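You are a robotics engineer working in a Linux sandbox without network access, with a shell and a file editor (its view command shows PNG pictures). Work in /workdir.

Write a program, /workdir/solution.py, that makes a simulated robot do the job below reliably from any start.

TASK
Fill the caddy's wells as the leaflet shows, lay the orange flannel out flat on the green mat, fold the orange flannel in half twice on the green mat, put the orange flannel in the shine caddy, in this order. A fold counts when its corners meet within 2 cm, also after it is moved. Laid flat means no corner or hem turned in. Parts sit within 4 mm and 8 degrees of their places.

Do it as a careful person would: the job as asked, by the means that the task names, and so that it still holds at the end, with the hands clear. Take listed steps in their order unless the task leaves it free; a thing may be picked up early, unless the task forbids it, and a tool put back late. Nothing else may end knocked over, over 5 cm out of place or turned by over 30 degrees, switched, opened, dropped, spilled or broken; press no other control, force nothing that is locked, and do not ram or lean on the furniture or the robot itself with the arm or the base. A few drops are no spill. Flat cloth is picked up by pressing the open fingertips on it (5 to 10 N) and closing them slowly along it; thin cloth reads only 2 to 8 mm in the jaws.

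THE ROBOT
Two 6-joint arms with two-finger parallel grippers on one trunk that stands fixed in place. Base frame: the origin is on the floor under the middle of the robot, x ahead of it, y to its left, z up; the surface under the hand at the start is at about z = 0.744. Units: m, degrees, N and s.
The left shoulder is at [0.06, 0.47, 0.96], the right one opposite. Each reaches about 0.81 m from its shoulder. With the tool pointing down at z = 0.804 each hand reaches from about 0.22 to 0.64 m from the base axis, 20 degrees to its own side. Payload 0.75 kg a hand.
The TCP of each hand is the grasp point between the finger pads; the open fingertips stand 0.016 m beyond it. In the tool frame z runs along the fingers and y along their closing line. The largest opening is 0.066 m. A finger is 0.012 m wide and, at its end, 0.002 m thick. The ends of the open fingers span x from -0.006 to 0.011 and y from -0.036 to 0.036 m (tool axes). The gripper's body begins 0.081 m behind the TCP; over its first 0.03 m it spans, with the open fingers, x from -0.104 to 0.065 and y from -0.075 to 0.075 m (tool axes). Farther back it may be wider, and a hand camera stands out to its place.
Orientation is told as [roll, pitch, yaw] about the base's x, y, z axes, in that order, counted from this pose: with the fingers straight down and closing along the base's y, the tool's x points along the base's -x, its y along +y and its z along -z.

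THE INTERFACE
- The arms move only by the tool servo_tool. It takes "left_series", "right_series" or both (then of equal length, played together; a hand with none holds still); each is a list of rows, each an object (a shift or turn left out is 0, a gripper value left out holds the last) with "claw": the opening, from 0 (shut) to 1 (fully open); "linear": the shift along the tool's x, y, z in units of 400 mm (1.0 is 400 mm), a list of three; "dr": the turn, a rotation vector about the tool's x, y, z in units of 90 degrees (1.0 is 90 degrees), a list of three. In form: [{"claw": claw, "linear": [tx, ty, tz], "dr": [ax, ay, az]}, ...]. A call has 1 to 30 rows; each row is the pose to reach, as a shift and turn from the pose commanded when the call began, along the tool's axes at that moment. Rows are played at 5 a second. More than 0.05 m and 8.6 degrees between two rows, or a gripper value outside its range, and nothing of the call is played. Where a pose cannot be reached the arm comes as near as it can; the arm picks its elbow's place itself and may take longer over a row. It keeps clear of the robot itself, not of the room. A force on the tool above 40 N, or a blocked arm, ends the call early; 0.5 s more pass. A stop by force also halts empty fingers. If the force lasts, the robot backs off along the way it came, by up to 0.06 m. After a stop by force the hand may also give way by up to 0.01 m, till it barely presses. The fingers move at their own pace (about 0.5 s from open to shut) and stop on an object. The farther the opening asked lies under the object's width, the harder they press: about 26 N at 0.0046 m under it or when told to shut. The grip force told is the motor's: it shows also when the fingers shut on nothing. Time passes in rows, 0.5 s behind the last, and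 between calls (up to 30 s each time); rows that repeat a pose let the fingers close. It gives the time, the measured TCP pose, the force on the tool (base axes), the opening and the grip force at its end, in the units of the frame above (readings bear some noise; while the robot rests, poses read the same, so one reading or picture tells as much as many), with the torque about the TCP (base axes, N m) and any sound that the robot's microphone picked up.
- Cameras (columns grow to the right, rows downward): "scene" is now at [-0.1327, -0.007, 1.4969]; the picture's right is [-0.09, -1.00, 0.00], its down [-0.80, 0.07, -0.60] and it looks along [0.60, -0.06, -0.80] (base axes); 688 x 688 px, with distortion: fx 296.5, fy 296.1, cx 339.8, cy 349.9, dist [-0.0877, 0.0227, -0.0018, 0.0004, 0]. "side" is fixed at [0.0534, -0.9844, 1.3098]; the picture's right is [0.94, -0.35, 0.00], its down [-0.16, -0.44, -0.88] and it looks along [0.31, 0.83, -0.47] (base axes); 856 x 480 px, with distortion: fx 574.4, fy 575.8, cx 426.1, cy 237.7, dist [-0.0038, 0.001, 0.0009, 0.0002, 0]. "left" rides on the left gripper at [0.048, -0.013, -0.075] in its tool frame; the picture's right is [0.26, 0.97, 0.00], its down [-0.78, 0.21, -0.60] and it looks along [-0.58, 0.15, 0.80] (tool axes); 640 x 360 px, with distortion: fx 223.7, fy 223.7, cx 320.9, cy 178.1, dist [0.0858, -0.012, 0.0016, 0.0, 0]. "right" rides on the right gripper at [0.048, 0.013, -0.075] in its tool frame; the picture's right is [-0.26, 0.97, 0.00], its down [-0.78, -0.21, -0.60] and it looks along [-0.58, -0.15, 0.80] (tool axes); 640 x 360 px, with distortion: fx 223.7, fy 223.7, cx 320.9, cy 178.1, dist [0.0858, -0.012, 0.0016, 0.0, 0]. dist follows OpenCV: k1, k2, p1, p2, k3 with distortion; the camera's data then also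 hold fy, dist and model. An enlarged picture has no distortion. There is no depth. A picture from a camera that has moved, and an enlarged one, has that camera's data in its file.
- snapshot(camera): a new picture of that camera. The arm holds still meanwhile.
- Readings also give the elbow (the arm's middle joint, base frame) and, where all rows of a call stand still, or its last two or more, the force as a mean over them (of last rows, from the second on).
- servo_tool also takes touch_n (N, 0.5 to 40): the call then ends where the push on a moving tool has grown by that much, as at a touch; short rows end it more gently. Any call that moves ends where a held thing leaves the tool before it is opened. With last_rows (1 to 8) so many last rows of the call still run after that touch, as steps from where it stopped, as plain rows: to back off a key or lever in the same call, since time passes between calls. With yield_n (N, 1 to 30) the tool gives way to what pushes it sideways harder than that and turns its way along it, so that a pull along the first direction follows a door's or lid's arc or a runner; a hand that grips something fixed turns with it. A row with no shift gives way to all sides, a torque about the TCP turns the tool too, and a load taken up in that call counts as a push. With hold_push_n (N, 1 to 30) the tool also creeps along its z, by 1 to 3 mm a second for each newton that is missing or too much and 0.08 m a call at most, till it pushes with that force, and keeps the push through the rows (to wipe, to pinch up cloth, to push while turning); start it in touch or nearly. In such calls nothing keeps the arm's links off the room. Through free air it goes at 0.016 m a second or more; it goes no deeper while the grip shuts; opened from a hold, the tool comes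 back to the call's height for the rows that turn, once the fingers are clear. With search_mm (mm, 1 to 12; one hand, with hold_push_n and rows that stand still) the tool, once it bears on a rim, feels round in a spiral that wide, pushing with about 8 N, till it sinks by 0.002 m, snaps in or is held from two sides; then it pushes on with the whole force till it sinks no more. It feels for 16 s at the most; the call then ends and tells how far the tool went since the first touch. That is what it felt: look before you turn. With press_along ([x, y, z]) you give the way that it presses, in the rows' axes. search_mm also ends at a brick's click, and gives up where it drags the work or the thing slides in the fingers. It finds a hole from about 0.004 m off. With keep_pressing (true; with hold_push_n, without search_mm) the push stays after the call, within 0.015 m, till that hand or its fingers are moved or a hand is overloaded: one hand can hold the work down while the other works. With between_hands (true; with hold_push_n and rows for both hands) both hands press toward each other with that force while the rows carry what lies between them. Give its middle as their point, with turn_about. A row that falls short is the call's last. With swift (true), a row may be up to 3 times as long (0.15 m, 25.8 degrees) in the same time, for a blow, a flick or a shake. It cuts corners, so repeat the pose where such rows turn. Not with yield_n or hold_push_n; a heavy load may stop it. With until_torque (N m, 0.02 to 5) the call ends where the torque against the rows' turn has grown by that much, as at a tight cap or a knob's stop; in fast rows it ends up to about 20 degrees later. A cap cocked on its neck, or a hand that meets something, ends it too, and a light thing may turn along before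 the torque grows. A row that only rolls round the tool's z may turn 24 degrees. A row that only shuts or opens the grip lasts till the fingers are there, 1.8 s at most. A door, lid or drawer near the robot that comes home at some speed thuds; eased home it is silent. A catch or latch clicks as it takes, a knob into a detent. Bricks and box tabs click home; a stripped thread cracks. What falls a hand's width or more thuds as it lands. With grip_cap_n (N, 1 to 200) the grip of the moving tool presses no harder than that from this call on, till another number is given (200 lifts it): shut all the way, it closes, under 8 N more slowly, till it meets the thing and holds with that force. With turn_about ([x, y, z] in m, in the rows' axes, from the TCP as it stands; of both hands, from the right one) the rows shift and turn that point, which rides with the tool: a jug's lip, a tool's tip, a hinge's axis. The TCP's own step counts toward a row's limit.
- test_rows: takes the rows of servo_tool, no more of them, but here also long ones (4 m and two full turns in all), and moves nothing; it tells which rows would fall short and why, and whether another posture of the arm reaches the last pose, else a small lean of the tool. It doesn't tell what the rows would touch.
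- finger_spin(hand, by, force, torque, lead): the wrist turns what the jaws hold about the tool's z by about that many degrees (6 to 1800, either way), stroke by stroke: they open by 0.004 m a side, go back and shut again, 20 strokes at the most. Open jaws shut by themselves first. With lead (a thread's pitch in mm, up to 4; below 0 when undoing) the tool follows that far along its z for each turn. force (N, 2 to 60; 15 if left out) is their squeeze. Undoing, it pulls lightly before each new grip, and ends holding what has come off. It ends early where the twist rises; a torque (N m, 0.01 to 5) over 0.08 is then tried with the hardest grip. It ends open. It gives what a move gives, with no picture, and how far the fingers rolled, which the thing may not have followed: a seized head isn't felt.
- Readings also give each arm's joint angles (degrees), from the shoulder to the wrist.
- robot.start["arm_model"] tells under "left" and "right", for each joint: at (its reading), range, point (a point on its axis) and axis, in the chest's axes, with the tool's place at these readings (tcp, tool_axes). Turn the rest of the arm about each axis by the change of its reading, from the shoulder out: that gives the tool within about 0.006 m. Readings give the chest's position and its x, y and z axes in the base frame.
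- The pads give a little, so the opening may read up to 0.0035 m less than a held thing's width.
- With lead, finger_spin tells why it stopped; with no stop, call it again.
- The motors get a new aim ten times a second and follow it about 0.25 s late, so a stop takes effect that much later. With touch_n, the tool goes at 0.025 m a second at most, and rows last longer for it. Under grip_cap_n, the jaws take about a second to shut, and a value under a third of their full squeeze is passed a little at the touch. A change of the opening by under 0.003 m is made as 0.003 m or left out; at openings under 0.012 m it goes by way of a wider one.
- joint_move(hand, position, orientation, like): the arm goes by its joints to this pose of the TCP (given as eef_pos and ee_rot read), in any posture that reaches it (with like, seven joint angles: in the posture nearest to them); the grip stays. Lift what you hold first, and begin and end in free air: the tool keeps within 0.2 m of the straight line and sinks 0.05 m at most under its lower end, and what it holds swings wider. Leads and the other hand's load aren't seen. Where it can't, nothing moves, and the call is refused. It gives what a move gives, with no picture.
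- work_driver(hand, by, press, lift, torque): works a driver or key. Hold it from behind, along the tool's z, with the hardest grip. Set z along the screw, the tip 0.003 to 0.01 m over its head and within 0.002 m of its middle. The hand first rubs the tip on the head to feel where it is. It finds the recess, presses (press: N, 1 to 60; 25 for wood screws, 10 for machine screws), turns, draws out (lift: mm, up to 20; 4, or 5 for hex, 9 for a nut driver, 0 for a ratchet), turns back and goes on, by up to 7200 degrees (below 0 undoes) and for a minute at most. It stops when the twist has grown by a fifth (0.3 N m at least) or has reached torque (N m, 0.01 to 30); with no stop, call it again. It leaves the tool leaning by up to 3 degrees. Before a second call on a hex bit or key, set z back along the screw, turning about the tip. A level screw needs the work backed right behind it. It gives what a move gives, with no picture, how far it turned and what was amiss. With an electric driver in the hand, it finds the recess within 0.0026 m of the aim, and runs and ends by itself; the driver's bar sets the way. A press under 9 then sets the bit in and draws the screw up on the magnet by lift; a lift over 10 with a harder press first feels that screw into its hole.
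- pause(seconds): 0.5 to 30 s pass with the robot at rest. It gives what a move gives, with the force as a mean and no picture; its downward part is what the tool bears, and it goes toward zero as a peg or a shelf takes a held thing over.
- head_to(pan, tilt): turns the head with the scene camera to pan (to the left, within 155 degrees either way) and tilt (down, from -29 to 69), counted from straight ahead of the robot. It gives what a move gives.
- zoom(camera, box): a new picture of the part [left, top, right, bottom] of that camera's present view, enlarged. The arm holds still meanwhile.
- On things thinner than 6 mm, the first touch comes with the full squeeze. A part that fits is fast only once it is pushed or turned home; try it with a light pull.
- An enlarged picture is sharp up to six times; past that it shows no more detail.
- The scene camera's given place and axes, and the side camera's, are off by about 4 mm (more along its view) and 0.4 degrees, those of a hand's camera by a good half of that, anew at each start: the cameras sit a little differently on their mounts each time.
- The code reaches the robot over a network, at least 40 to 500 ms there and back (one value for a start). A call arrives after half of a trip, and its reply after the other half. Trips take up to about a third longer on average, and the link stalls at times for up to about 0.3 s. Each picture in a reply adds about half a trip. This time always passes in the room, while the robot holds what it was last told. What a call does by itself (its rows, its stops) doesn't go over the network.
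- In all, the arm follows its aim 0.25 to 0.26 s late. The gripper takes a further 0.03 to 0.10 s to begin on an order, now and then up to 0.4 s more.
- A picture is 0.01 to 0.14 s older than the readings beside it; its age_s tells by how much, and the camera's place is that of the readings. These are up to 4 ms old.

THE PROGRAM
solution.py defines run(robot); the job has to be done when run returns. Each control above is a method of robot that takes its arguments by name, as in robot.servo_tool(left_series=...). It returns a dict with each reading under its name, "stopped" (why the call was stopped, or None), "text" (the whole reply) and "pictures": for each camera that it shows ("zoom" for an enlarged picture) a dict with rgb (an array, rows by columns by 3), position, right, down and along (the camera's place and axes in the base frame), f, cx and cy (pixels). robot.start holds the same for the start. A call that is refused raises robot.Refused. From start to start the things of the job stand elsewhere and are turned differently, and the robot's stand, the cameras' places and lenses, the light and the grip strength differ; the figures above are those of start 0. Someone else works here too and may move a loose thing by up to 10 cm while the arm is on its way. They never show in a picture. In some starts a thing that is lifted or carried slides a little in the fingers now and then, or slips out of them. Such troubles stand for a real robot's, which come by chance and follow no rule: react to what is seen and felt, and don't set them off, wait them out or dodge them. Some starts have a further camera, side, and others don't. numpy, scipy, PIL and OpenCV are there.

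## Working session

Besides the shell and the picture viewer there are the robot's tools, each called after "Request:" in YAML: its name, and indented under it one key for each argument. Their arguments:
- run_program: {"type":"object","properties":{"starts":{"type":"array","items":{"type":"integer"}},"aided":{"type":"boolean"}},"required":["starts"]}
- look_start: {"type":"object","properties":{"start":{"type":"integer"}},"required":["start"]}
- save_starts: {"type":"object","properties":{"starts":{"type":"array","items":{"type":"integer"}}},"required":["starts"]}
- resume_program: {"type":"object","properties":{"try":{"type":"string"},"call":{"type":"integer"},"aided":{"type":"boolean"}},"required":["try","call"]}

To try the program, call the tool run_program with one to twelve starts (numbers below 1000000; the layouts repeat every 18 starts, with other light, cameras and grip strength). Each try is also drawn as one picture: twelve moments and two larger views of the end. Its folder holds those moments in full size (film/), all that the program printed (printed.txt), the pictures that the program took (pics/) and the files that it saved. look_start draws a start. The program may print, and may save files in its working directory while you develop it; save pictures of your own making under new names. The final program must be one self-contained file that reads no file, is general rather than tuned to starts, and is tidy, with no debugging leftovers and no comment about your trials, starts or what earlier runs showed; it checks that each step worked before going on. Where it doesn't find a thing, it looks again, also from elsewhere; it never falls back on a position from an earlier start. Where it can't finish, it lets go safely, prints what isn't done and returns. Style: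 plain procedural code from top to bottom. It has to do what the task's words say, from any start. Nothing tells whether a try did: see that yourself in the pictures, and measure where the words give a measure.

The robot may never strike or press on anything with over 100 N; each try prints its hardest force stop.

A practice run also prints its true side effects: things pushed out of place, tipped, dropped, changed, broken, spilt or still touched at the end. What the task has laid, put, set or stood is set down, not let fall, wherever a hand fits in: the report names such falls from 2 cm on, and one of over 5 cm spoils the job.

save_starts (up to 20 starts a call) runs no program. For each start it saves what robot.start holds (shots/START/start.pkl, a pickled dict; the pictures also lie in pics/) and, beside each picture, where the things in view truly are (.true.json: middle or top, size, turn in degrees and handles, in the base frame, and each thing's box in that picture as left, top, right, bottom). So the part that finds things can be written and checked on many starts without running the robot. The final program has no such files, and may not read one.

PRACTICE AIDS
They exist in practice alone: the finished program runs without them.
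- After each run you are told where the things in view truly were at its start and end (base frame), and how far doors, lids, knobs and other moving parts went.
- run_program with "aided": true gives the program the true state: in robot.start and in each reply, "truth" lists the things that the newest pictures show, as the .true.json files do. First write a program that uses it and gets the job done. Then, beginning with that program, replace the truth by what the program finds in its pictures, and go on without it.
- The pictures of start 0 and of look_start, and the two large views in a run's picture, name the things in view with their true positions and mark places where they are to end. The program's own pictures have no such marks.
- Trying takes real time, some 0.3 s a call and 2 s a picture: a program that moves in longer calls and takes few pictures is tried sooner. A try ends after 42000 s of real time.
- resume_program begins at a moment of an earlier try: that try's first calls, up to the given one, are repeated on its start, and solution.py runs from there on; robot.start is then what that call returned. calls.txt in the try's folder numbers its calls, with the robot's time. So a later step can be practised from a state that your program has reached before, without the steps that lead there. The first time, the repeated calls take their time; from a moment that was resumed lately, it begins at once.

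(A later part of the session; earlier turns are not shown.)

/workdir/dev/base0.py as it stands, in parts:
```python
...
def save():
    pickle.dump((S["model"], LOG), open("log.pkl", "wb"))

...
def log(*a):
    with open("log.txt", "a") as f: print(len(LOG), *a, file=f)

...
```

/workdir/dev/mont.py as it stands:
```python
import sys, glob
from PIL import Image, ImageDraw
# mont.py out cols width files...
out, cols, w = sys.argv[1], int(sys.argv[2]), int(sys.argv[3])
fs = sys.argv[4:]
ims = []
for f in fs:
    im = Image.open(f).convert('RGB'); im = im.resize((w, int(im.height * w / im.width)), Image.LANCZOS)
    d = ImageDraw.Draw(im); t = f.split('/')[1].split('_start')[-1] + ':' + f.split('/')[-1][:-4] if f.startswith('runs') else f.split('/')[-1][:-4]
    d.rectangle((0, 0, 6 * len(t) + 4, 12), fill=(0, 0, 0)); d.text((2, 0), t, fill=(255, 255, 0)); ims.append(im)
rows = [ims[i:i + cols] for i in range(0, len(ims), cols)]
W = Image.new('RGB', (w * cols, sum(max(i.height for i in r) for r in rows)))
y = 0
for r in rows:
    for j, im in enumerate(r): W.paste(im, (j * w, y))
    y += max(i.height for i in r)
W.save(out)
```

Request:
run_program:
  starts: [6]
  aided: true

```text
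start 6: the program ran to its end; ended at 37 s after 22 calls; force stops 0; side effects: none; picture: runs/004_start6/film.png
truly, at the start (base frame, m): wax tin middle [0.394, 0.424, 0.753], turned 115.0 degrees; dauber middle [0.274, 0.415, 0.779], turned 19.0 degrees; cream jar middle [0.302, 0.221, 0.764], turned 175.0 degrees; edge dye bottle middle [0.315, 0.492, 0.777], turned -34.0 degrees; orange flannel middle [0.558, 0.342, 0.756], its own corners [[0.584, 0.334, 0.741], [0.557, 0.244, 0.741], [0.604, 0.265, 0.744], [0.483, 0.371, 0.741]], 31% lying open; green mat top [0.445, -0.035, 0.744], turned -90.0 degrees; caddy top [0.475, -0.36, 0.746], turned -90.0 degrees; heel dowel middle [0.473, 0.575, 0.769], turned 0.0 degrees; steel shank middle [0.38, 0.573, 0.76], turned 0.0 degrees; heel dowel middle [0.518, 0.575, 0.769], turned 0.0 degrees; cork filler middle [0.447, 0.636, 0.76], turned 0.0 degrees; rubber top piece middle [0.344, 0.635, 0.762], turned 0.0 degrees; toe plate middle [0.541, 0.635, 0.761], turned 0.0 degrees; shine caddy middle [0.435, -0.36, 0.756], turned -90.0 degrees; leaflet middle [0.743, -0.143, 0.873], turned -92.0 degrees
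truly, at the end (base frame, m): wax tin middle [0.394, 0.424, 0.753], turned 115.0 degrees; dauber middle [0.274, 0.415, 0.779], turned 19.0 degrees; cream jar middle [0.302, 0.221, 0.764], turned 175.0 degrees; edge dye bottle middle [0.315, 0.492, 0.777], turned -34.0 degrees; orange flannel middle [0.429, 0.025, 0.76], its own corners [[0.471, -0.021, 0.745], [0.428, -0.044, 0.745], [0.377, -0.071, 0.745], [0.392, 0.052, 0.745]], 31% lying open; green mat top [0.445, -0.035, 0.744], turned -90.0 degrees; caddy top [0.475, -0.36, 0.746], turned -90.0 degrees; dark heel lift middle [0.344, 0.723, 0.761], turned 0.0 degrees; rubber top piece middle [0.344, 0.635, 0.762], turned 0.0 degrees; dark heel lift middle [0.444, 0.723, 0.761], turned 0.0 degrees; leather sole middle [0.445, 0.823, 0.768], turned 0.0 degrees; parts board middle [0.445, 0.715, 0.756], turned -90.0 degrees; steel shank middle [0.38, 0.573, 0.76], turned 0.0 degrees; cork filler middle [0.447, 0.636, 0.76], turned 0.0 degrees; toe half middle [0.478, -0.798, 0.761], turned 0.0 degrees; toe half middle [0.477, -0.882, 0.761], turned 0.0 degrees
```

```bash
cd /workdir; d=$(ls -d runs/*|tail -1); cat $d/log.txt; python3 dev/mont.py pics/a.png 3 520 $(ls $d/pics/*_left.png | tail -n +2) $(ls $d/pics/*zoom.png)
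```

```text
3  t=5.6 left [0.5561 0.3451 0.805 ] err [-1.9  3.1 -5. ] [0.3 0.8 0.5] F [1.7, -0.2, 2.6] w 0.066 0.1 None
5 touch t=8.9 left [0.5577 0.3443 0.7616] err [-0.3  2.3 16.6] [0.  0.2 0.4] F [1.4, -0.9, 2.0] w 0.066 0.0 stopped in row 13 (left hand): the force on the tool changed by as much as was asked; the commanded pose now lies on the row's line, as far along as the tool got
7  cloth [0.557, 0.341, 0.752] [[0.584, 0.334, 0.741], [0.57, 0.239, 0.741], [0.6, 0.253, 0.742], [0.483, 0.371, 0.742]] open 0.32 sides [0.108 0.096 0.033 0.166]
8 closed t=17.6 left [0.5634 0.3428 0.7601] err [ 5.7 -1.5 -1.5] [-0.3 -0.8  0.5] F [-5.5, 2.2, 8.7] w 0.0066 4.5 None
10  t=19.3 left [0.5537 0.3452 0.8362] err [ -4.    0.9 -25.4] [0.3 1.7 0.5] F [0.3, 0.2, -4.2] w 0.0045 29.9 None
11  cloth [0.556, 0.35, 0.795] [[0.592, 0.341, 0.741], [0.593, 0.293, 0.763], [0.597, 0.287, 0.797], [0.487, 0.363, 0.741]] open 0.26 sides [0.107 0.053 0.035 0.145]
12  t=21.5 left [0.5088 0.3466 1.0381] err [  1.1   2.3 -23.5] [0.2 1.5 0.6] F [1.0, 0.7, -3.7] w 0.0045 30.0 None
13  cloth [0.507, 0.347, 0.985] [[0.558, 0.367, 0.856], [0.544, 0.304, 0.962], [0.546, 0.288, 0.999], [0.469, 0.351, 0.895]] open 0.15 sides [0.098 0.124 0.04  0.144]
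14  t=24.6 left [0.4204 0.0249 1.0342] err [  5.4   9.9 -15.8] [ 0.8 -0.1  1.9] F [-8.4, 10.6, -4.5] w 0.0045 30.2 None
15  cloth [0.42, 0.024, 0.98] [[0.471, 0.006, 0.852], [0.425, -0.035, 0.962], [0.409, -0.043, 0.998], [0.39, 0.057, 0.887]] open 0.15 sides [0.102 0.126 0.04  0.151]
17  cloth [0.42, 0.023, 0.98] [[0.474, 0.007, 0.853], [0.425, -0.034, 0.962], [0.409, -0.043, 0.998], [0.39, 0.053, 0.887]] open 0.15 sides [0.102 0.126 0.04  0.148]
18  t=30.8 left [0.4216 0.0244 0.7802] err [ 6.6  9.4 -9.8] [ 0.4 -0.5  1.4] F [0.5, -2.6, 3.9] w 0.0045 30.0 None
22  cloth [0.429, 0.025, 0.76] [[0.471, -0.021, 0.745], [0.428, -0.044, 0.745], [0.377, -0.071, 0.745], [0.392, 0.052, 0.745]] open 0.31 sides [0.108 0.049 0.058 0.124]
```

View /workdir/pics/a.png

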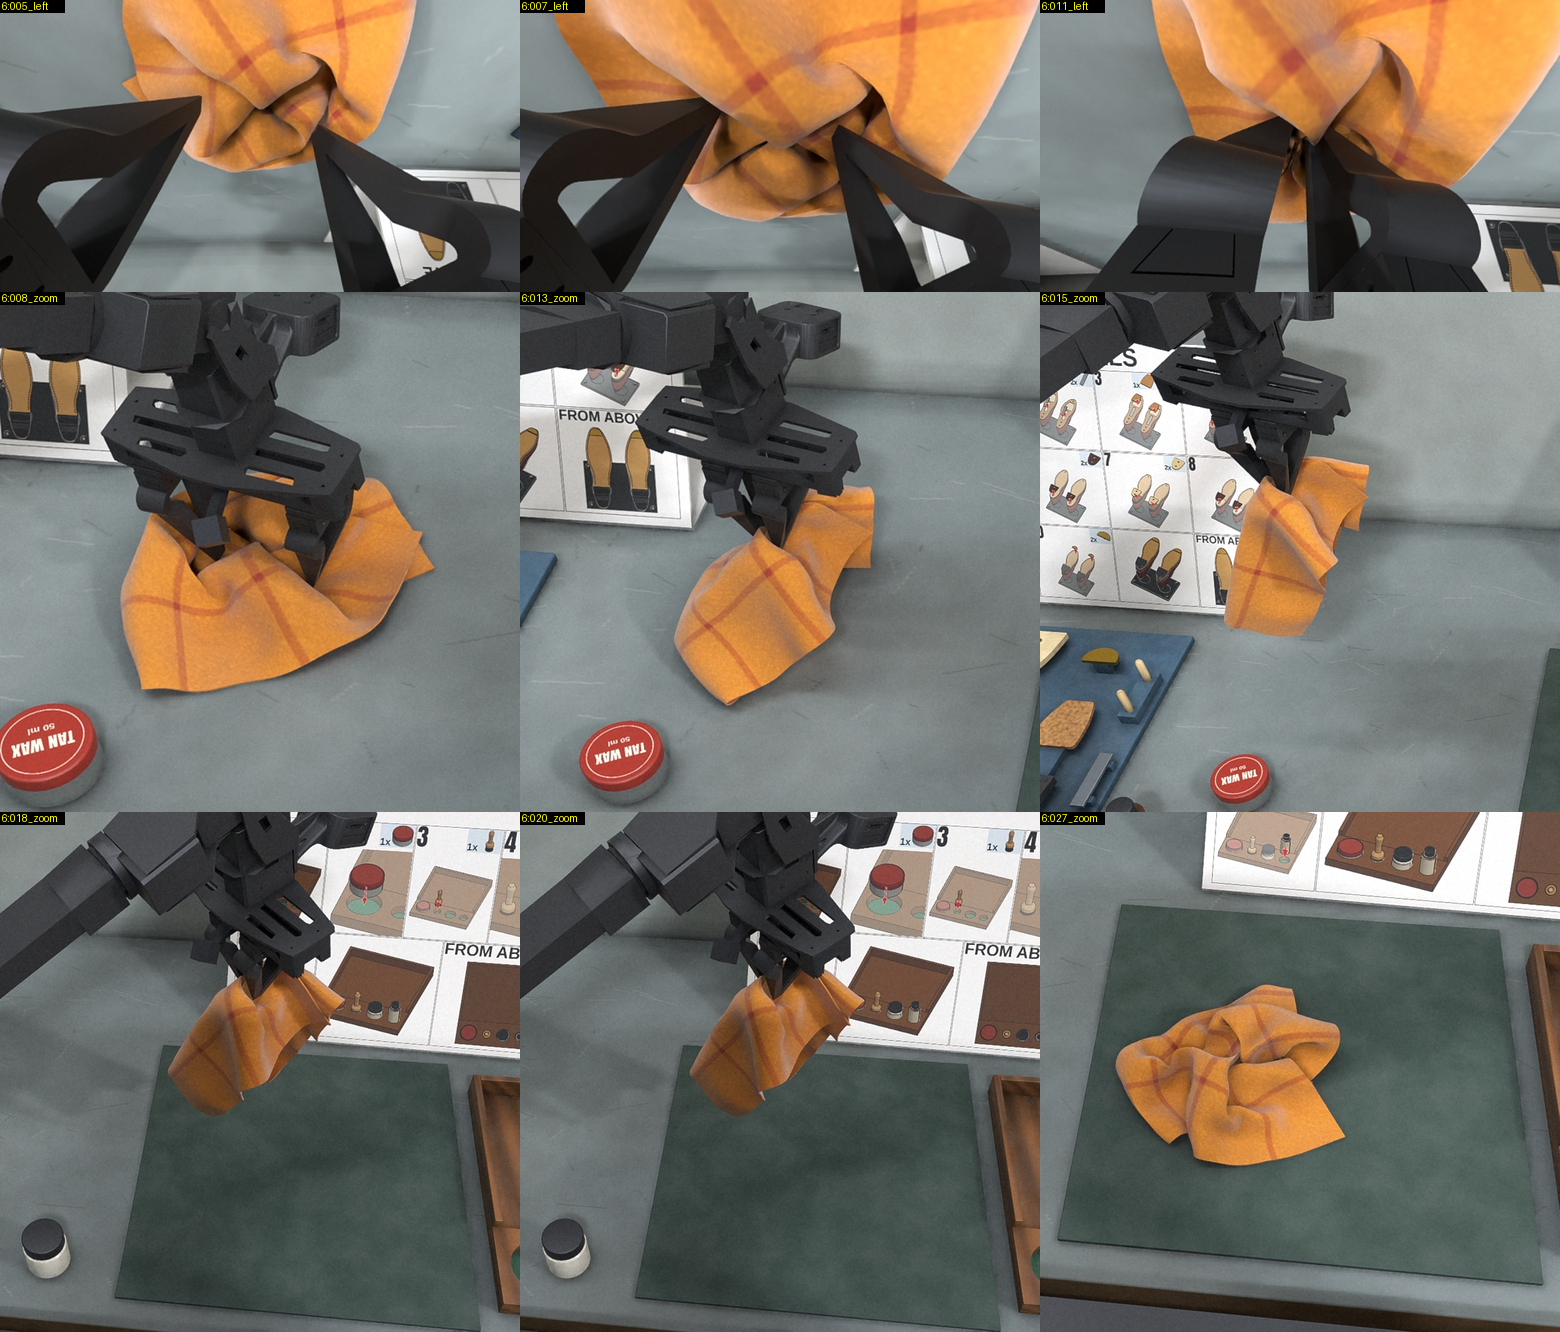

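```bash
cd /workdir; cat > dev/util.py <<'EOF'
import sys, json, glob, pickle, numpy as np, cv2
from PIL import Image
from scipy.spatial.transform import Rotation as Rot
from scipy.optimize import least_squares
np.set_printoptions(precision=4, suppress=True, linewidth=200)
def load(p):
    c = json.load(open(p[:-4] + '.json'))
    c = {k: (np.array(v, float) if isinstance(v, list) else v) for k, v in c.items()}
    c['rgb'] = np.array(Image.open(p).convert('RGB')); return c
def axes(c): return np.array([c['right'], c['down'], c['along']]).T
def project(cam, P):
    q = (np.atleast_2d(P) - cam["position"]) @ axes(cam)
    x, y = q[:, 0] / q[:, 2], q[:, 1] / q[:, 2]
    if "dist" in cam:
        k1, k2, p1, p2, k3 = cam["dist"]; r2 = x * x + y * y; s = 1 + r2 * (k1 + r2 * (k2 + r2 * k3))
        x, y = x * s + 2 * p1 * x * y + p2 * (r2 + 2 * x * x), y * s + p1 * (r2 + 2 * y * y) + 2 * p2 * x * y
    return np.stack([cam["f"] * x + cam["cx"], cam.get("fy", cam["f"]) * y + cam["cy"]], 1)
def rays(cam, uv):
    uv = np.atleast_2d(uv).astype(float)
    K = np.array([[cam['f'], 0, cam['cx']], [0, cam.get('fy', cam['f']), cam['cy']], [0, 0, 1]])
    n = cv2.undistortPoints(uv[:, None], K, np.array(cam.get('dist', np.zeros(5)), float))[:, 0]
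    return np.c_[n, np.ones(len(n))] @ axes(cam).T
def onplane(cam, uv, z):
    d = rays(cam, uv); return cam['position'] + d * ((z - cam['position'][2]) / d[:, 2])[:, None]
def moved(cam, x):
    c = dict(cam); R = Rot.from_rotvec(x[3:6]).as_matrix()
    c['position'] = cam['position'] + x[:3]
    for k in ('right', 'down', 'along'): c[k] = R @ cam[k]
    return c
def saveim(p, a): Image.fromarray(np.clip(a, 0, 255).astype(np.uint8)).save(p)
EOF
cat > dev/t1.py <<'EOF'
from util import *
c = load('runs/002_start0/pics/006_zoom.png')
x0,x1,y0,y1 = .385-.1475,.385+.1475,-.46-.125,-.46+.125
uv = np.array([(187,556),(651,517),(178,572),(637,532),(48,127),(438,99),(39,161)],float)
def P(zd): return np.array([(x0,y1,zd),(x0,y0,zd),(x0,y1,.74),(x0,y0,.74),(x1,y1,.772),(x1,y0,.772),(x1,y1,.74)])
f = lambda x: np.r_[(project(moved(c,x),P(x[6]))-uv).ravel(), x[:3]/.004*.7, x[3:6]/.007*.7]
s = least_squares(f, np.r_[np.zeros(6),.76]); print(s.x, s.fun[:14])
c2 = moved(c,s.x); zd=s.x[6]
o=np.array([.385,-.46,0])
print('deck back', onplane(c2,[(141,414),(577,378)],zd)-o)
print('wall top', onplane(c2,[(145,403),(157,402),(585,368),(574,369),(62,126),(62,134)],.772)-o)
print('floor', onplane(c2,[(74,161),(416,136)],.746)-o)
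im=c['rgb'].astype(float)
lab=cv2.GaussianBlur(im,(0,0),1)
m=((lab[...,0]<95)|(lab[...,1]>lab[...,0])).astype(np.uint8)
n,l,st,ce=cv2.connectedComponentsWithStats(m)
for p in [(238,480),(352,468),(455,460),(558,452)]:
    k=l[p[1],p[0]]; ct=max(cv2.findContours((l==k).astype(np.uint8),0,1)[0],key=len)[:,0]
    W=onplane(c2,ct,zd)-o; A=np.c_[2*W[:,:2],np.ones(len(W))]; q=np.linalg.lstsq(A,(W[:,:2]**2).sum(1),rcond=None)[0]
    r=np.sqrt(q[2]+q[0]**2+q[1]**2); print(q[:2],2*r,np.std(np.linalg.norm(W[:,:2]-q[:2],axis=1)))
for z in (.742,.744,.746,.748): print(z,onplane(c2,[(222,444)],z)-o)
print('platform', [onplane(c2,[(20,614),(300,592),(680,563)],z) for z in (.74,.76)])
c=load('runs/002_start0/pics/004_scene.png')
saveim('pics/a.png', cv2.resize(c['rgb'][280:688],None,fx=1.8,fy=1.8))
EOF
PYTHONPATH=dev python3 dev/t1.py; python3 dev/mont.py pics/b.png 2 856 shots/14/pics/000_side.png shots/1/pics/000_side.png
```

```text
Traceback (most recent call last):
  File "/workdir/dev/t1.py", line 1, in <module>
    from util import *
  File "/workdir/dev/util.py", line 1, in <module>
    import sys, json, glob, pickle, numpy as np, cv2
ModuleNotFoundError: No module named 'cv2'
```

View /workdir/pics/b.png

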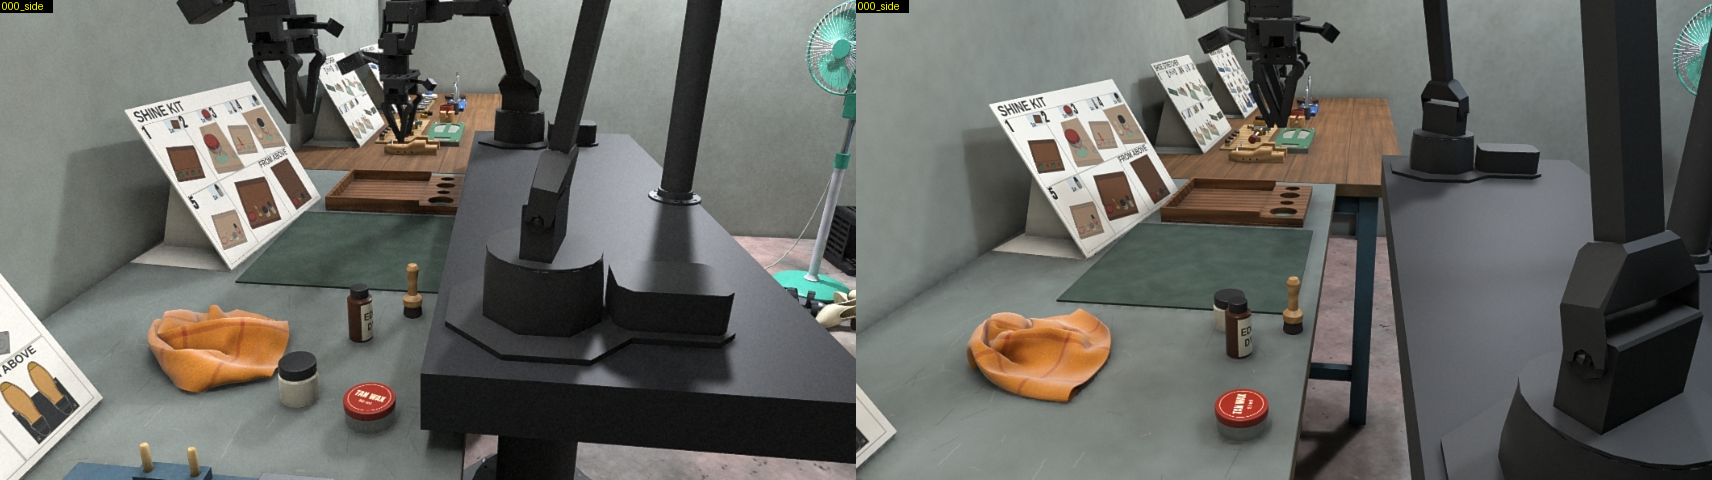

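```bash
cd /workdir; echo $PYTHONPATH; python3 dev/t1.py; cat > dev/t2.py <<'EOF'
from util import *
# platform front top edge: triangulate from scene and side
for s,uvs in ((14,[(421,374),(476,132)]),):
    c=load(f'shots/{s}/pics/000_side.png')
    for z in (.80,.81,.82,.83,.84,.85): print(z,onplane(c,uvs,z)[:,:2].ravel(), onplane(c,[(421,429)],z-.06)[:,:2].ravel())
    c=load(f'shots/{s}/pics/000_scene.png')
    for z in (.80,.81,.82,.83,.84,.85): print(z,onplane(c,[(1660-1376,590-340+160),(1900-1376,634-340+160)],z)[:,:2].ravel())
EOF
python3 dev/t2.py
```

```text
[-0.0078 -0.0011 -0.0009  0.0047 -0.0128  0.0012  0.7565] [ 0.1108  0.6927  0.3802 -0.2368  0.4985 -0.053  -1.1683  0.3981  0.6491 -0.6801  0.2979 -0.6067 -0.7391  0.4655]
deck back [[-0.0583  0.123   0.7565]
 [-0.0579 -0.1266  0.7565]]
wall top [[-0.0613  0.1257  0.772 ]
 [-0.0613  0.119   0.772 ]
 [-0.0617 -0.1219  0.772 ]
 [-0.0617 -0.1156  0.772 ]
 [ 0.147   0.1166  0.772 ]
 [ 0.1403  0.1184  0.772 ]]
floor [[ 0.1404  0.1049  0.746 ]
 [ 0.1405 -0.1182  0.746 ]]
[-0.1024  0.0825] 0.05733099615307479 0.00029447281431429877
[-0.1024  0.0195] 0.029630775713308053 0.00022604792755807912
[-0.1023 -0.0378] 0.0459102071591295 0.0002750799071692943
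[-0.1023 -0.096 ] 0.034515501234515404 0.00022098739316375913
0.742 [[-0.073   0.0777  0.742 ]]
0.744 [[-0.0742  0.0787  0.744 ]]
0.746 [[-0.0754  0.0797  0.746 ]]
0.748 [[-0.0766  0.0807  0.748 ]]
platform [array([[ 0.2215, -0.2462,  0.74  ],
       [ 0.2201, -0.3945,  0.74  ],
       [ 0.2177, -0.5995,  0.74  ]]), array([[ 0.2119, -0.2399,  0.76  ],
       [ 0.2105, -0.3843,  0.76  ],
       [ 0.2082, -0.5838,  0.76  ]])]
0.8 [ 0.1841  0.5486  0.1848 -0.7877] [0.1828 0.5598]
0.81 [ 0.1821  0.5636  0.1828 -0.7344] [0.1812 0.5723]
0.82 [ 0.1801  0.5785  0.1809 -0.6812] [0.1795 0.5847]
0.83 [ 0.1782  0.5934  0.1789 -0.628 ] [0.1779 0.5972]
0.84 [ 0.1762  0.6083  0.1769 -0.5747] [0.1762 0.6096]
0.85 [ 0.1742  0.6233  0.1749 -0.5215] [0.1746 0.6221]
0.8 [ 0.1853  0.2188  0.1932 -0.3171]
0.81 [ 0.1807  0.2159  0.1886 -0.3123]
0.82 [ 0.1761  0.213   0.1839 -0.3075]
0.83 [ 0.1716  0.21    0.1792 -0.3027]
0.84 [ 0.167   0.2071  0.1745 -0.2979]
0.85 [ 0.1624  0.2042  0.1698 -0.2932]
```

```bash
cd /workdir
cat > dev/t3.py <<'EOF'
from util import *
from scipy.ndimage import map_coordinates
def box_edges(c, o, hx, hy, ztop, zbot, n=24):
    P=[];N=[]
    t=np.linspace(-.94,.94,n)
    for d in ((1,0),(-1,0),(0,1),(0,-1)):
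        d=np.array(d+(0,),float); h=hx if d[0] else hy; e=np.array([abs(d[1])*hx,abs(d[0])*hy,0])
        p=o+d*h+t[:,None]*e
        p[:,2]=zbot if (c['position']-o)@d>h else ztop(p-o)
        P.append(p);N.append(np.tile(d,(n,1)))
    return np.vstack(P),np.vstack(N)
def find_edges(c,ch,P,N,reach,free,thr):
    z=(P-c['position'])@c['along']; q=(P-c['position'])@axes(c)
    ok=(z>.03)&(np.hypot(q[:,0],q[:,1])<1.8*z); P,N=P[ok],N[ok]
    if not len(P): return P,np.zeros((0,2)),np.zeros((0,2))
    T=np.cross(N,[0,0,1]); u=project(c,P); t=project(c,P+T*.001)-u; n=np.c_[-t[:,1],t[:,0]]; n/=np.linalg.norm(n,axis=1)[:,None]
    n*=np.sign(((project(c,P+N*.001)-u)*n).sum(1))[:,None]
    s=np.arange(-reach-2,reach+2.1,.5); X=u[:,None]+s[None,:,None]*n[:,None]
    v=map_coordinates(ch,[X[...,1],X[...,0]],order=1,mode='nearest'); f=map_coordinates(free,[X[...,1],X[...,0]],order=0)
    g=(v[:,4:]-v[:,:-4]); ok=f[:,4:]*f[:,:-4]>0; g=g*ok; k=g[:,1:-1].argmax(1)+1; i=np.arange(len(P))
    a,b,d=g[i,k-1],g[i,k],g[i,k+1]; off=s[2:-2][k]+.25*(a-d)/np.minimum(a-2*b+d,-1e-9)
    good=(b>thr)&ok[i,k-1]&ok[i,k+1]&(f[:,len(s)//2]>0)&(b>=a)&(b>=d)
    return P[good],(u+off[:,None]*n)[good],n[good]
def fit(c,mat,free,prior=(.01,.08),reaches=(30,20,10,5,3,3)):
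    im=cv2.GaussianBlur(c['rgb'].astype(np.float32),(0,0),.8)+8
    L=np.log(im[...,2]); red=(im[...,1]-im[...,0])/im.sum(2)
    x=np.zeros(6); cad=mat+[-.01,-.325,0]
    for reach in reaches:
        c2=moved(c,x); O=[]
        O.append(find_edges(c2,L,*box_edges(c2,mat,.18,.18,lambda p:.744,.74,40),reach,free,.1))
        O.append(find_edges(c2,red,*box_edges(c2,cad,.1475,.125,lambda p:np.where(p[:,0]>-.06,.772,.757),.74,30),reach,free,.03))
        P,U,n=[np.vstack([o[k] for o in O]) for k in range(3)]
        f=lambda x:np.r_[((project(moved(c,x),P)-U)*n).sum(1),x[:3]/prior[0]*.5,x[3:]/prior[1]*.5]
        s=least_squares(f,x,loss='cauchy',f_scale=max(.5,reach/6),x_scale=.01); x=s.x
    r=s.fun[:-6]; cov=np.linalg.inv(s.jac.T@s.jac)*.25
    return x,P[abs(r)<1],U[abs(r)<1],n[abs(r)<1],len(P),cov
if __name__=='__main__':
  out={}
  for run in sorted(glob.glob('runs/003*')):
    model,LOG=pickle.load(open(run+'/log.pkl','rb'))
    mat=np.array([t for t in LOG[0][2]['truth'] if t['name']=='green mat'][0]['top'])
    for h in ('right','left'):
        fs=sorted(glob.glob(f'{run}/pics/*_{h}.png'))[1:-1]; L=[l for l in LOG if l[0]=='snapshot' and l[1]['camera']==h]
        med=np.percentile([load(f)['rgb'].max(2) for f in fs],60,axis=0)
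        free=1.0-cv2.dilate((med<60).astype(np.uint8),np.ones((9,9))); free[:2]=free[-2:]=0; free[:,:2]=free[:,-2:]=0
        saveim(f'pics/free_{h}.png',free*255)
        for f,l in zip(fs,L):
            c=load(f); x,P,U,n,N,cov=fit(c,mat,free); r=l[2]
            R=Rot.from_euler('xyz',r[h+'_ee_rot'],degrees=True).as_matrix()@np.diag([-1.,1,-1]); p=np.array(r[h+'_eef_pos'])
            dp=x[:3]+Rot.from_rotvec(x[3:]).apply(p-c['position'])-(p-c['position'])
            out.setdefault((run,h),[]).append((f,r,P,U,n,N,model[h],x))
            if run.endswith('6'): print(h,f[-13:-10],len(P),N,'dp',np.round(dp*1000,1),'rot',np.round(np.degrees(x[3:]),1),'tool',np.round(np.degrees(R.T@x[3:]),1),'sd',np.round(np.sqrt(np.diag(cov)[:3]).max()*1000,1),np.round(r[h+'_joint angles'])[[0,1,3,4,5,6]])
  pickle.dump(out,open('dev/obs1.pkl','wb'))
EOF
python3 dev/t3.py
```

```text
Traceback (most recent call last):
  File "/workdir/dev/t3.py", line 49, in <module>
    R=Rot.from_euler('xyz',r[h+'_ee_rot'],degrees=True).as_matrix()@np.diag([-1.,1,-1]); p=np.array(r[h+'_eef_pos'])
                           ~^^^^^^^^^^^^^
KeyError: 'right_ee_rot'
```

```bash
cd /workdir; sed -i "s/L=\[l for l in LOG if l\[0\]=='snapshot' and l\[1\]\['camera'\]==h\]/L=[LOG[i-1] for i,l in enumerate(LOG) if l[0]=='snapshot' and l[1]['camera']==h]/" dev/t3.py; python3 dev/t3.py
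```

```text
right 006 78 82 dp [ 53.4  16.6 -31.9] rot [-1.5  8.  -6.4] tool [-3.9  7.7  5.6] sd 3.5 [37. 36. 63. -0. 91.  5.]
right 008 74 87 dp [ 0.7 13.8  1.9] rot [ 3.3  2.6 -3.3] tool [-3.1  2.1  3.8] sd 1.4 [62. 42. 58.  1. 72. 63.]
right 011 121 129 dp [-4.3 11.   2.2] rot [ 4.1 -1.4 -4.3] tool [-0.1 -4.3  4.4] sd 0.7 [ 42.  -6. 117.  -0.  67. -26.]
right 013 101 126 dp [ 23.5 -14.8  21.8] rot [ 5.8  4.  -0.2] tool [-6.1 -2.1  2.9] sd 2.3 [ 22. -13. 131.  -0.  38. -33.]
right 016 125 129 dp [-6.8  4.2 -4.5] rot [ 5.9 -0.4 -4.2] tool [-1.6 -5.9  3.8] sd 1.4 [ 62.  19.  92.  -0.  77. -14.]
right 018 92 109 dp [34.7  0.2 25.8] rot [ 4.4  7.5 -2.2] tool [-7.8  2.8  3.7] sd 3.3 [ 32.   2. 108.  -0.  60. -10.]
right 020 42 42 dp [ 2.1 10.   6.4] rot [ 5.2  1.4 -3.7] tool [-3.1 -3.2  4.7] sd 11.2 [67. 29. 74.  0. 53. 24.]
right 023 68 79 dp [ 4.2  7.3 16.2] rot [ 4.1  4.2 -1.7] tool [-3.6  2.2  4.4] sd 1.4 [ 61.  10. 104.   0.  35.  53.]
right 025 105 107 dp [-2.9  9.3 -0.2] rot [ 3.5 -2.  -4. ] tool [-0.2 -4.3  3.6] sd 1.4 [ 36.  40.  54.   0.  96. -30.]
right 028 47 70 dp [19.6  2.2  3.7] rot [ 1.9  1.9 -1.8] tool [-1.5  2.4  1.6] sd 2.6 [13. 14. 92.  0. 79. 26.]
right 030 58 64 dp [-3.4  4.7 -2.8] rot [ 2.8 -4.  -4.2] tool [-3.6 -3.6  4. ] sd 1.7 [24. 18. 95.  0. 77. 26.]
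right 032 105 108 dp [-3.1 -1.9  7.1] rot [ 6.7  1.2 -3.9] tool [-4.8 -3.7  5. ] sd 1.8 [ 64.  14. 105.   0.  40.  29.]
right 035 74 86 dp [10.6  4.3  8.3] rot [ 2.6  4.7 -2.3] tool [-5.   2.5  1.7] sd 1.3 [24. 33. 75.  0. 80. -8.]
right 037 62 63 dp [2.1 2.9 2.9] rot [ 3.5 -2.8 -4.3] tool [-2.4 -3.4  4.6] sd 1.4 [ 20.   7. 113.   0.  53.  10.]
left /04 69 71 dp [-13.3   5.7 -12.4] rot [-0.6 -0.7  0.9] tool [-0.  -0.9 -0.8] sd 3.9 [47. 23. 80.  0. 73. 12.]
left /04 53 53 dp [-5.8  1.  -4.8] rot [-0.3  3.4  1.5] tool [-1.1  2.7 -2.4] sd 10.1 [41. 28. 74.  0. 57. 58.]
left /04 58 87 dp [-23.2  15.6 -12.5] rot [-2.8 -1.8  0.6] tool [ 0.5 -3.3 -0.7] sd 1.1 [52. 43. 63.  0. 64.  4.]
left /05 58 95 dp [109.6  -5.9  36.5] rot [ 2.8 22.1 -0.6] tool [17.2 13.2 -5.2] sd 2.1 [ 50.  18. 104.  -0.  36. -11.]
left /05 46 48 dp [-30.6   4.   -1.5] rot [-1.1 -0.6  0.8] tool [ 1.1 -0.6 -0.8] sd 3.5 [49. 46. 55.  0. 52. 65.]
left /05 115 131 dp [-6.5 -4.  -1.1] rot [ 0.1 -0.7  0.3] tool [ 0.1 -0.7  0. ] sd 0.5 [65. 27. 92.  0. 35. 86.]
left /05 50 54 dp [ -1.9 -21.7   0. ] rot [ 5.8 -0.3  1.3] tool [-5.2 -2.8 -1.1] sd 11.4 [49. 33. 68.  0. 76. 74.]
left /06 102 136 dp [  4.9   8.1 -15.4] rot [-2.2  0.4  0.6] tool [ 1.8 -1.2 -0.8] sd 3.1 [ 52.   6. 104.  -0.  66.   8.]
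left /06 93 122 dp [  3.4 116.6 -10.1] rot [-3.6  0.2 -2.7] tool [ 1.4 -3.6  2.2] sd 1.2 [ 58.  34.  81.  -0.  55. -19.]
left /06 70 87 dp [-25.8   2.7  -4.8] rot [-0.5 -0.4  0.7] tool [ 0.  -0.7 -0.6] sd 1.5 [52. 35. 78.  0. 38. 31.]
left /06 46 47 dp [ 49.9   6.4 -35.6] rot [-0.2 -0.   0.6] tool [ 0.1 -0.1 -0.7] sd 13.9 [53. 25. 97.  0. 50. 31.]
left /07 55 107 dp [ -5.9  16.7 -26.2] rot [-3.3 -0.5  1.2] tool [ 1.2 -3.1 -1.2] sd 2.7 [ 44.  42.  50.  -0.  86. -15.]
left /07 154 162 dp [  1.6   1.  -12.5] rot [-1.1  0.3 -0.1] tool [ 1.1 -0.1 -0.3] sd 1.2 [ 57.  -4. 125.   0.  36.  38.]
left /07 123 128 dp [-4.9 -3.8  0.5] rot [ 0.3 -0.9  1. ] tool [ 0.4 -1.1 -0.8] sd 0.7 [ 70.  37.  58.   0.  70. 104.]
```

```bash
cd /workdir; cat > dev/t4.py <<'EOF'
from t3 import *
IDX=[0,1,3,4,5,6]
def chain(m,q):
    R=np.eye(3);t=np.zeros(3);A=[];O=[]
    for j in IDX:
        a=np.array(m['axis'][j]);a=a/np.linalg.norm(a);o=np.array(m['point'][j])+[0,0,.96]
        A.append(R@a);O.append(R@o+t)
        Q=Rot.from_rotvec(a*np.radians(q[j]-m['at'][j])).as_matrix(); t=R@(o-Q@o)+t; R=R@Q
    return np.array(A),np.array(O),R@(np.array(m['tcp'])+[0,0,.96])+t
def pose(r,h): return np.array(r[h+'_eef_pos']),Rot.from_euler('xyz',r[h+'_ee_rot'],degrees=True).as_matrix()@np.diag([-1.,1,-1])
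def basis(m,r,h):
    A,O,_=chain(m,r[h+'_joint angles']); p,R=pose(r,h)
    J=np.vstack([np.cross(A,p-O).T,A.T])
    B=[J, np.block([[R,np.zeros((3,3))],[np.zeros((3,3)),R]])]
    g=np.array([0,0,-9.8]); ms=[(.8,(O[1]+O[2])/2,1),(.7,(O[2]+O[4])/2,2),(.8,p-.11*R[:,2],5)]
    tau=np.array([sum(A[j]@np.cross(c-O[j],mm*g) for mm,c,k in ms if k>=j) for j in range(6)])
    B.append((J*tau)[:,[1,2,4]])
    return np.hstack(B),p,tau
def camof(c,p,d):
    return moved(c,np.r_[d[:3]+Rot.from_rotvec(d[3:]).apply(c['position']-p)-(c['position']-p),d[3:]])
def edges(c2,mat,free,reach):
    im=cv2.GaussianBlur(c2['rgb'].astype(np.float32),(0,0),.8)+8
    L=np.log(im[...,2]); red=(im[...,1]-im[...,0])/im.sum(2); cad=mat+[-.01,-.325,0]
    O=[find_edges(c2,L,*box_edges(c2,mat,.18,.18,lambda p:.744,.74,40),reach,free,.1),find_edges(c2,red,*box_edges(c2,cad,.1475,.125,lambda p:np.where(p[:,0]>-.06,.772,.757),.74,30),reach,free,.03)]
    return [np.vstack([o[k] for o in O]) for k in range(3)]
if __name__=='__main__':
  out=pickle.load(open('dev/obs1.pkl','rb'))
  for (run,h),obs in out.items():
    model,LOG=pickle.load(open(run+'/log.pkl','rb'))
    mat=np.array([t for t in LOG[0][2]['truth'] if t['name']=='green mat'][0]['top'])
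    cs=[load(o[0]) for o in obs]; Bs=[basis(o[6],o[1],h) for o in obs]
    med=np.percentile([c['rgb'].max(2) for c in cs],60,axis=0)
    free=1.0-cv2.dilate((med<60).astype(np.uint8),np.ones((9,9))); free[:2]=free[-2:]=0; free[:,:2]=free[:,-2:]=0
    x=np.zeros(15)
    for name,sig,reaches in (('all',np.r_[[.02]*6,[.004]*3,[.05]*3,[.01]*3],(30,20,12,8,5,4)),('tool only',np.r_[[1e-5]*6,[.004]*3,[.05]*3,[1e-5]*3],(5,)),('joints only',np.r_[[.06]*6,[.002]*3,[.004]*3,[.01]*3],(5,))):
      for reach in reaches:
        E=[edges(camof(c,B[1],B[0]@x),mat,free,reach) for c,B in zip(cs,Bs)]
        f=lambda y:np.concatenate([((project(camof(c,B[1],B[0]@(y*sig)),e[0])-e[1])*e[2]).sum(1) for c,B,e in zip(cs,Bs,E) if len(e[0])]+[y*1.5])
        s=least_squares(f,np.clip(x/sig,-2,2),loss='soft_l1',f_scale=1.0)
        if name=='all': x=s.x*sig
      y=s.x*sig
      print(run[-7:],h,name,'med',np.round(np.median(abs(s.fun)),2),'q',np.round(np.degrees(y[:6]),1),'t',np.round(y[6:9]*1000,1),'r',np.round(np.degrees(y[9:12]),1),'k',np.round(np.degrees(y[12:]),2))
    D=np.array([B[0]@x for B in Bs]); print('    dp mean',np.round(D[:,:3].mean(0)*1000,1),'sd',np.round(D[:,:3].std(0)*1000,1),'rot',np.round(np.degrees(np.linalg.norm(D[:,3:],axis=1)).mean(),1))
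EOF
time python3 dev/t4.py
```

```text
start15 right all med 0.29 q [-0.6 -1.2  1.4  1.9 -1.2  0.2] t [ 1.  -0.7 -5. ] r [-0.2  0.1 -1.1] k [ 0.07 -0.09  0.3 ]
start15 right tool only med 1.86 q [ 0.  0.  0.  0. -0. -0.] t [ 0.8  4.4 -6.1] r [-0.9 -0.9  0.4] k [0.04 0.   0.  ]
start15 right joints only med 0.29 q [-0.6 -1.3  1.4  1.9 -1.2 -0.8] t [ 0.9 -0.6 -4.6] r [-0.2  0.1 -0. ] k [ 0.07 -0.1   0.39]
    dp mean [-2.  -1.2  5.6] sd [1.2 2.  0.3] rot 2.1
start15 left all med 0.33 q [-0.6 -1.   0.6  1.6 -0.1  0.4] t [ 2.8 -0.3  2.7] r [-0.  -0.1 -2.5] k [0.05 0.03 0.37]
start15 left tool only med 1.62 q [0. 0. 0. 0. 0. 0.] t [4.4 0.5 0.8] r [ 0.5 -0.2 -4.4] k [0.01 0.04 0.  ]
start15 left joints only med 0.33 q [-0.6 -0.9  0.5  1.6 -0.1  3. ] t [ 2.7 -0.2  2.4] r [-0.  -0.1 -0. ] k [0.04 0.04 0.35]
    dp mean [-3.1  2.7 -1. ] sd [1.2 1.5 0.6] rot 4.6
_start6 right all med 0.8 q [ 0.5 -4.1  3.1  1.6 -3.4  0.6] t [ 0.1 -2.8 10.5] r [-0.5 -1.   2.7] k [ 0.21 -0.21  0.95]
_start6 right tool only med 2.06 q [ 0. -0. -0.  0. -0.  0.] t [ 4.8 10.5  8.7] r [-0.7 -4.4  4. ] k [ 0.   -0.31  0.  ]
_start6 right joints only med 0.91 q [ 0.5 -4.1  3.1  1.6 -3.4  3.4] t [-0.3 -2.8 10.4] r [-0.5 -1.  -0. ] k [ 0.2  -0.19  0.85]
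    dp mean [-3.3  5.1 -0.3] sd [1.9 1.4 2.8] rot 6.2
_start6 left all med 0.35 q [ 0.7 -0.  -0.9 -1.5 -0.   0.4] t [ 4.4 -0.5  1.9] r [-0.3 -0.  -1.5] k [-0.01  0.21  0.44]
_start6 left tool only med 1.41 q [-0. -0. -0. -0. -0. -0.] t [ 4.6 -0.3  0.8] r [-0.5 -0.1 -0.5] k [-0.03 -0.   -0.  ]
_start6 left joints only med 0.37 q [ 0.7  0.2 -1.1 -1.5 -0.1  1.9] t [ 4.3 -0.4  1.3] r [-0.2 -0.  -0. ] k [-0.03  0.27  0.34]
    dp mean [-4.4 -1.6 -0.4] sd [1.2 2.6 0.6] rot 1.4
_start8 right all med 0.59 q [ 1.  -1.   1.1 -1.6 -2.3  0.1] t [ 3.4  2.7 -5.2] r [ 0.1 -0.4 -1.1] k [ 0.08 -0.08  0.11]
_start8 right tool only med 1.25 q [ 0. -0. -0. -0. -0. -0.] t [ 4.3  2.4 -0.1] r [ 0.5 -0.5 -2.5] k [-0.02 -0.37 -0.  ]
_start8 right joints only med 0.62 q [ 1.1 -1.2  1.2 -1.6 -2.4 -1. ] t [ 3.   2.7 -4.6] r [ 0.  -0.3 -0. ] k [ 0.09 -0.05  0.22]
    dp mean [-3.6  4.5  5. ] sd [3.2 2.1 1.1] rot 3.8
_start8 left all med 0.46 q [-1.  -0.1  0.1  2.6  0.2 -0.2] t [0.7 3.1 2.6] r [ 0.2 -0.3  0.8] k [-0.03  0.08 -0.06]
_start8 left tool only med 2.47 q [0. 0. 0. 0. 0. 0.] t [1.8 4.9 3. ] r [ 1.4 -0.5 -1. ] k [0.   0.08 0.  ]
_start8 left joints only med 0.54 q [-1.   0.  -0.   2.6  0.2 -1. ] t [0.7 3.1 2.1] r [ 0.2 -0.2  0. ] k [-0.03  0.1  -0.16]
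    dp mean [ 1.2  4.7 -2.5] sd [2.  0.8 0.7] rot 2.4
real	0m10.147s
user	0m18.767s
sys	0m0.084s
```

```bash
cd /workdir
cat > dev/t5.py <<'EOF'
from util import *
import math
SH={"left":np.array([0.06,0.47,0.96]),"right":np.array([0.06,-0.47,0.96])}
def ik(h,p,R):
    s=SH[h]; w=p-.1997*R[:,2]; d=w-s; r=math.hypot(d[0],d[1]); out=np.array([d[0]/r,d[1]/r,0]); side=np.array([-out[1],out[0],0]); L=np.linalg.norm(d)
    up=math.atan2(d[2],r)+math.acos(min(1,(.3058**2+L*L-.09)/(2*.3058*L)))
    e=s+.3058*(math.cos(up)*out+[0,0,math.sin(up)]); f=(w-e)/np.linalg.norm(w-e)
    a5=np.cross(f,R[:,2]); a5/=np.linalg.norm(a5)
    q=np.array([math.atan2(out[1],out[0]),math.pi/2-up,up-math.asin(f[2]),math.atan2(np.cross(side,a5)@f,side@a5),math.acos(f@R[:,2]),math.atan2(np.cross(a5,R[:,1])@R[:,2],a5@R[:,1])])
    return q,np.array([[0,0,1],side,side,f,a5,R[:,2]]),np.array([s,s,e,w,w,w])
def pose(r,h): return np.array(r[h+'_eef_pos']),Rot.from_euler('xyz',r[h+'_ee_rot'],degrees=True).as_matrix()@np.diag([-1.,1,-1])
D=[]
for run in sorted(glob.glob('runs/003*')):
    model,LOG=pickle.load(open(run+'/log.pkl','rb'))
    for i,l in enumerate(LOG):
        if l[0]=='servo_tool' and LOG[i+1][0]=='snapshot':
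            h=list(l[1])[0][:-7]; pc,Rc=l[3][h]; p0,R0=LOG[i-1][3][h]
            if np.allclose(pc,p0): continue
            q,A,O=ik(h,*pose(l[2],h)); qc,_,_=ik(h,pc,Rc)
            rv=Rot.from_matrix(Rc@R0.T).as_rotvec(); qb,_,_=ik(h,pc-.15*(pc-p0),Rot.from_rotvec(-.15*rv).as_matrix()@Rc)
            p,R=pose(l[2],h); g=np.array([0,0,-1.])
            lev=lambda j,c:A[j]@np.cross(c-O[j],g)
            D.append((q-qc,np.tanh((qc-qb)/.01),[[lev(j,O[2]) if j<2 else 0,lev(j,O[3]) if j<3 else 0,lev(j,p),lev(j,p+.1*R[:,0])-lev(j,p)] for j in range(6)]))
print(np.degrees(q),l[2][h+'_joint angles'])
E,Sg,Lv=[np.array(x) for x in zip(*D)]
for j in range(6):
    X=np.c_[Lv[:,j],Sg[:,j]]; w=np.linalg.lstsq(np.vstack([X,np.eye(5)*.01]),np.r_[E[:,j],np.zeros(5)],rcond=None)[0]
    print(j,w,'sd before',np.degrees(E[:,j].std()).round(2),'mean',np.degrees(E[:,j].mean()).round(2),'after',np.degrees((X@w-E[:,j]).std()).round(2))
EOF
python3 dev/t5.py
```

```text
[ -70.4764   48.7072   46.7671    0.1999   70.6598 -104.2985] [-55.8, -2.6, 0.0, 96.6, 0.1, 87.5, -55.6]
0 [ 0.      0.      0.      0.     -0.0031] sd before 0.24 mean 0.06 after 0.19
1 [ 0.0266 -0.0011  0.0298  0.0112 -0.0139] sd before 0.66 mean 0.85 after 0.22
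2 [ 0.      0.0322 -0.0054 -0.0464 -0.012 ] sd before 0.74 mean 0.69 after 0.32
3 [ 0.      0.     -0.8045 -0.0107 -0.0032] sd before 0.25 mean -0.02 after 0.16
4 [ 0.      0.      0.0454  0.0198 -0.0041] sd before 0.38 mean 0.04 after 0.24
5 [ 0.      0.     -0.      0.0564 -0.0071] sd before 0.49 mean 0.01 after 0.25
```

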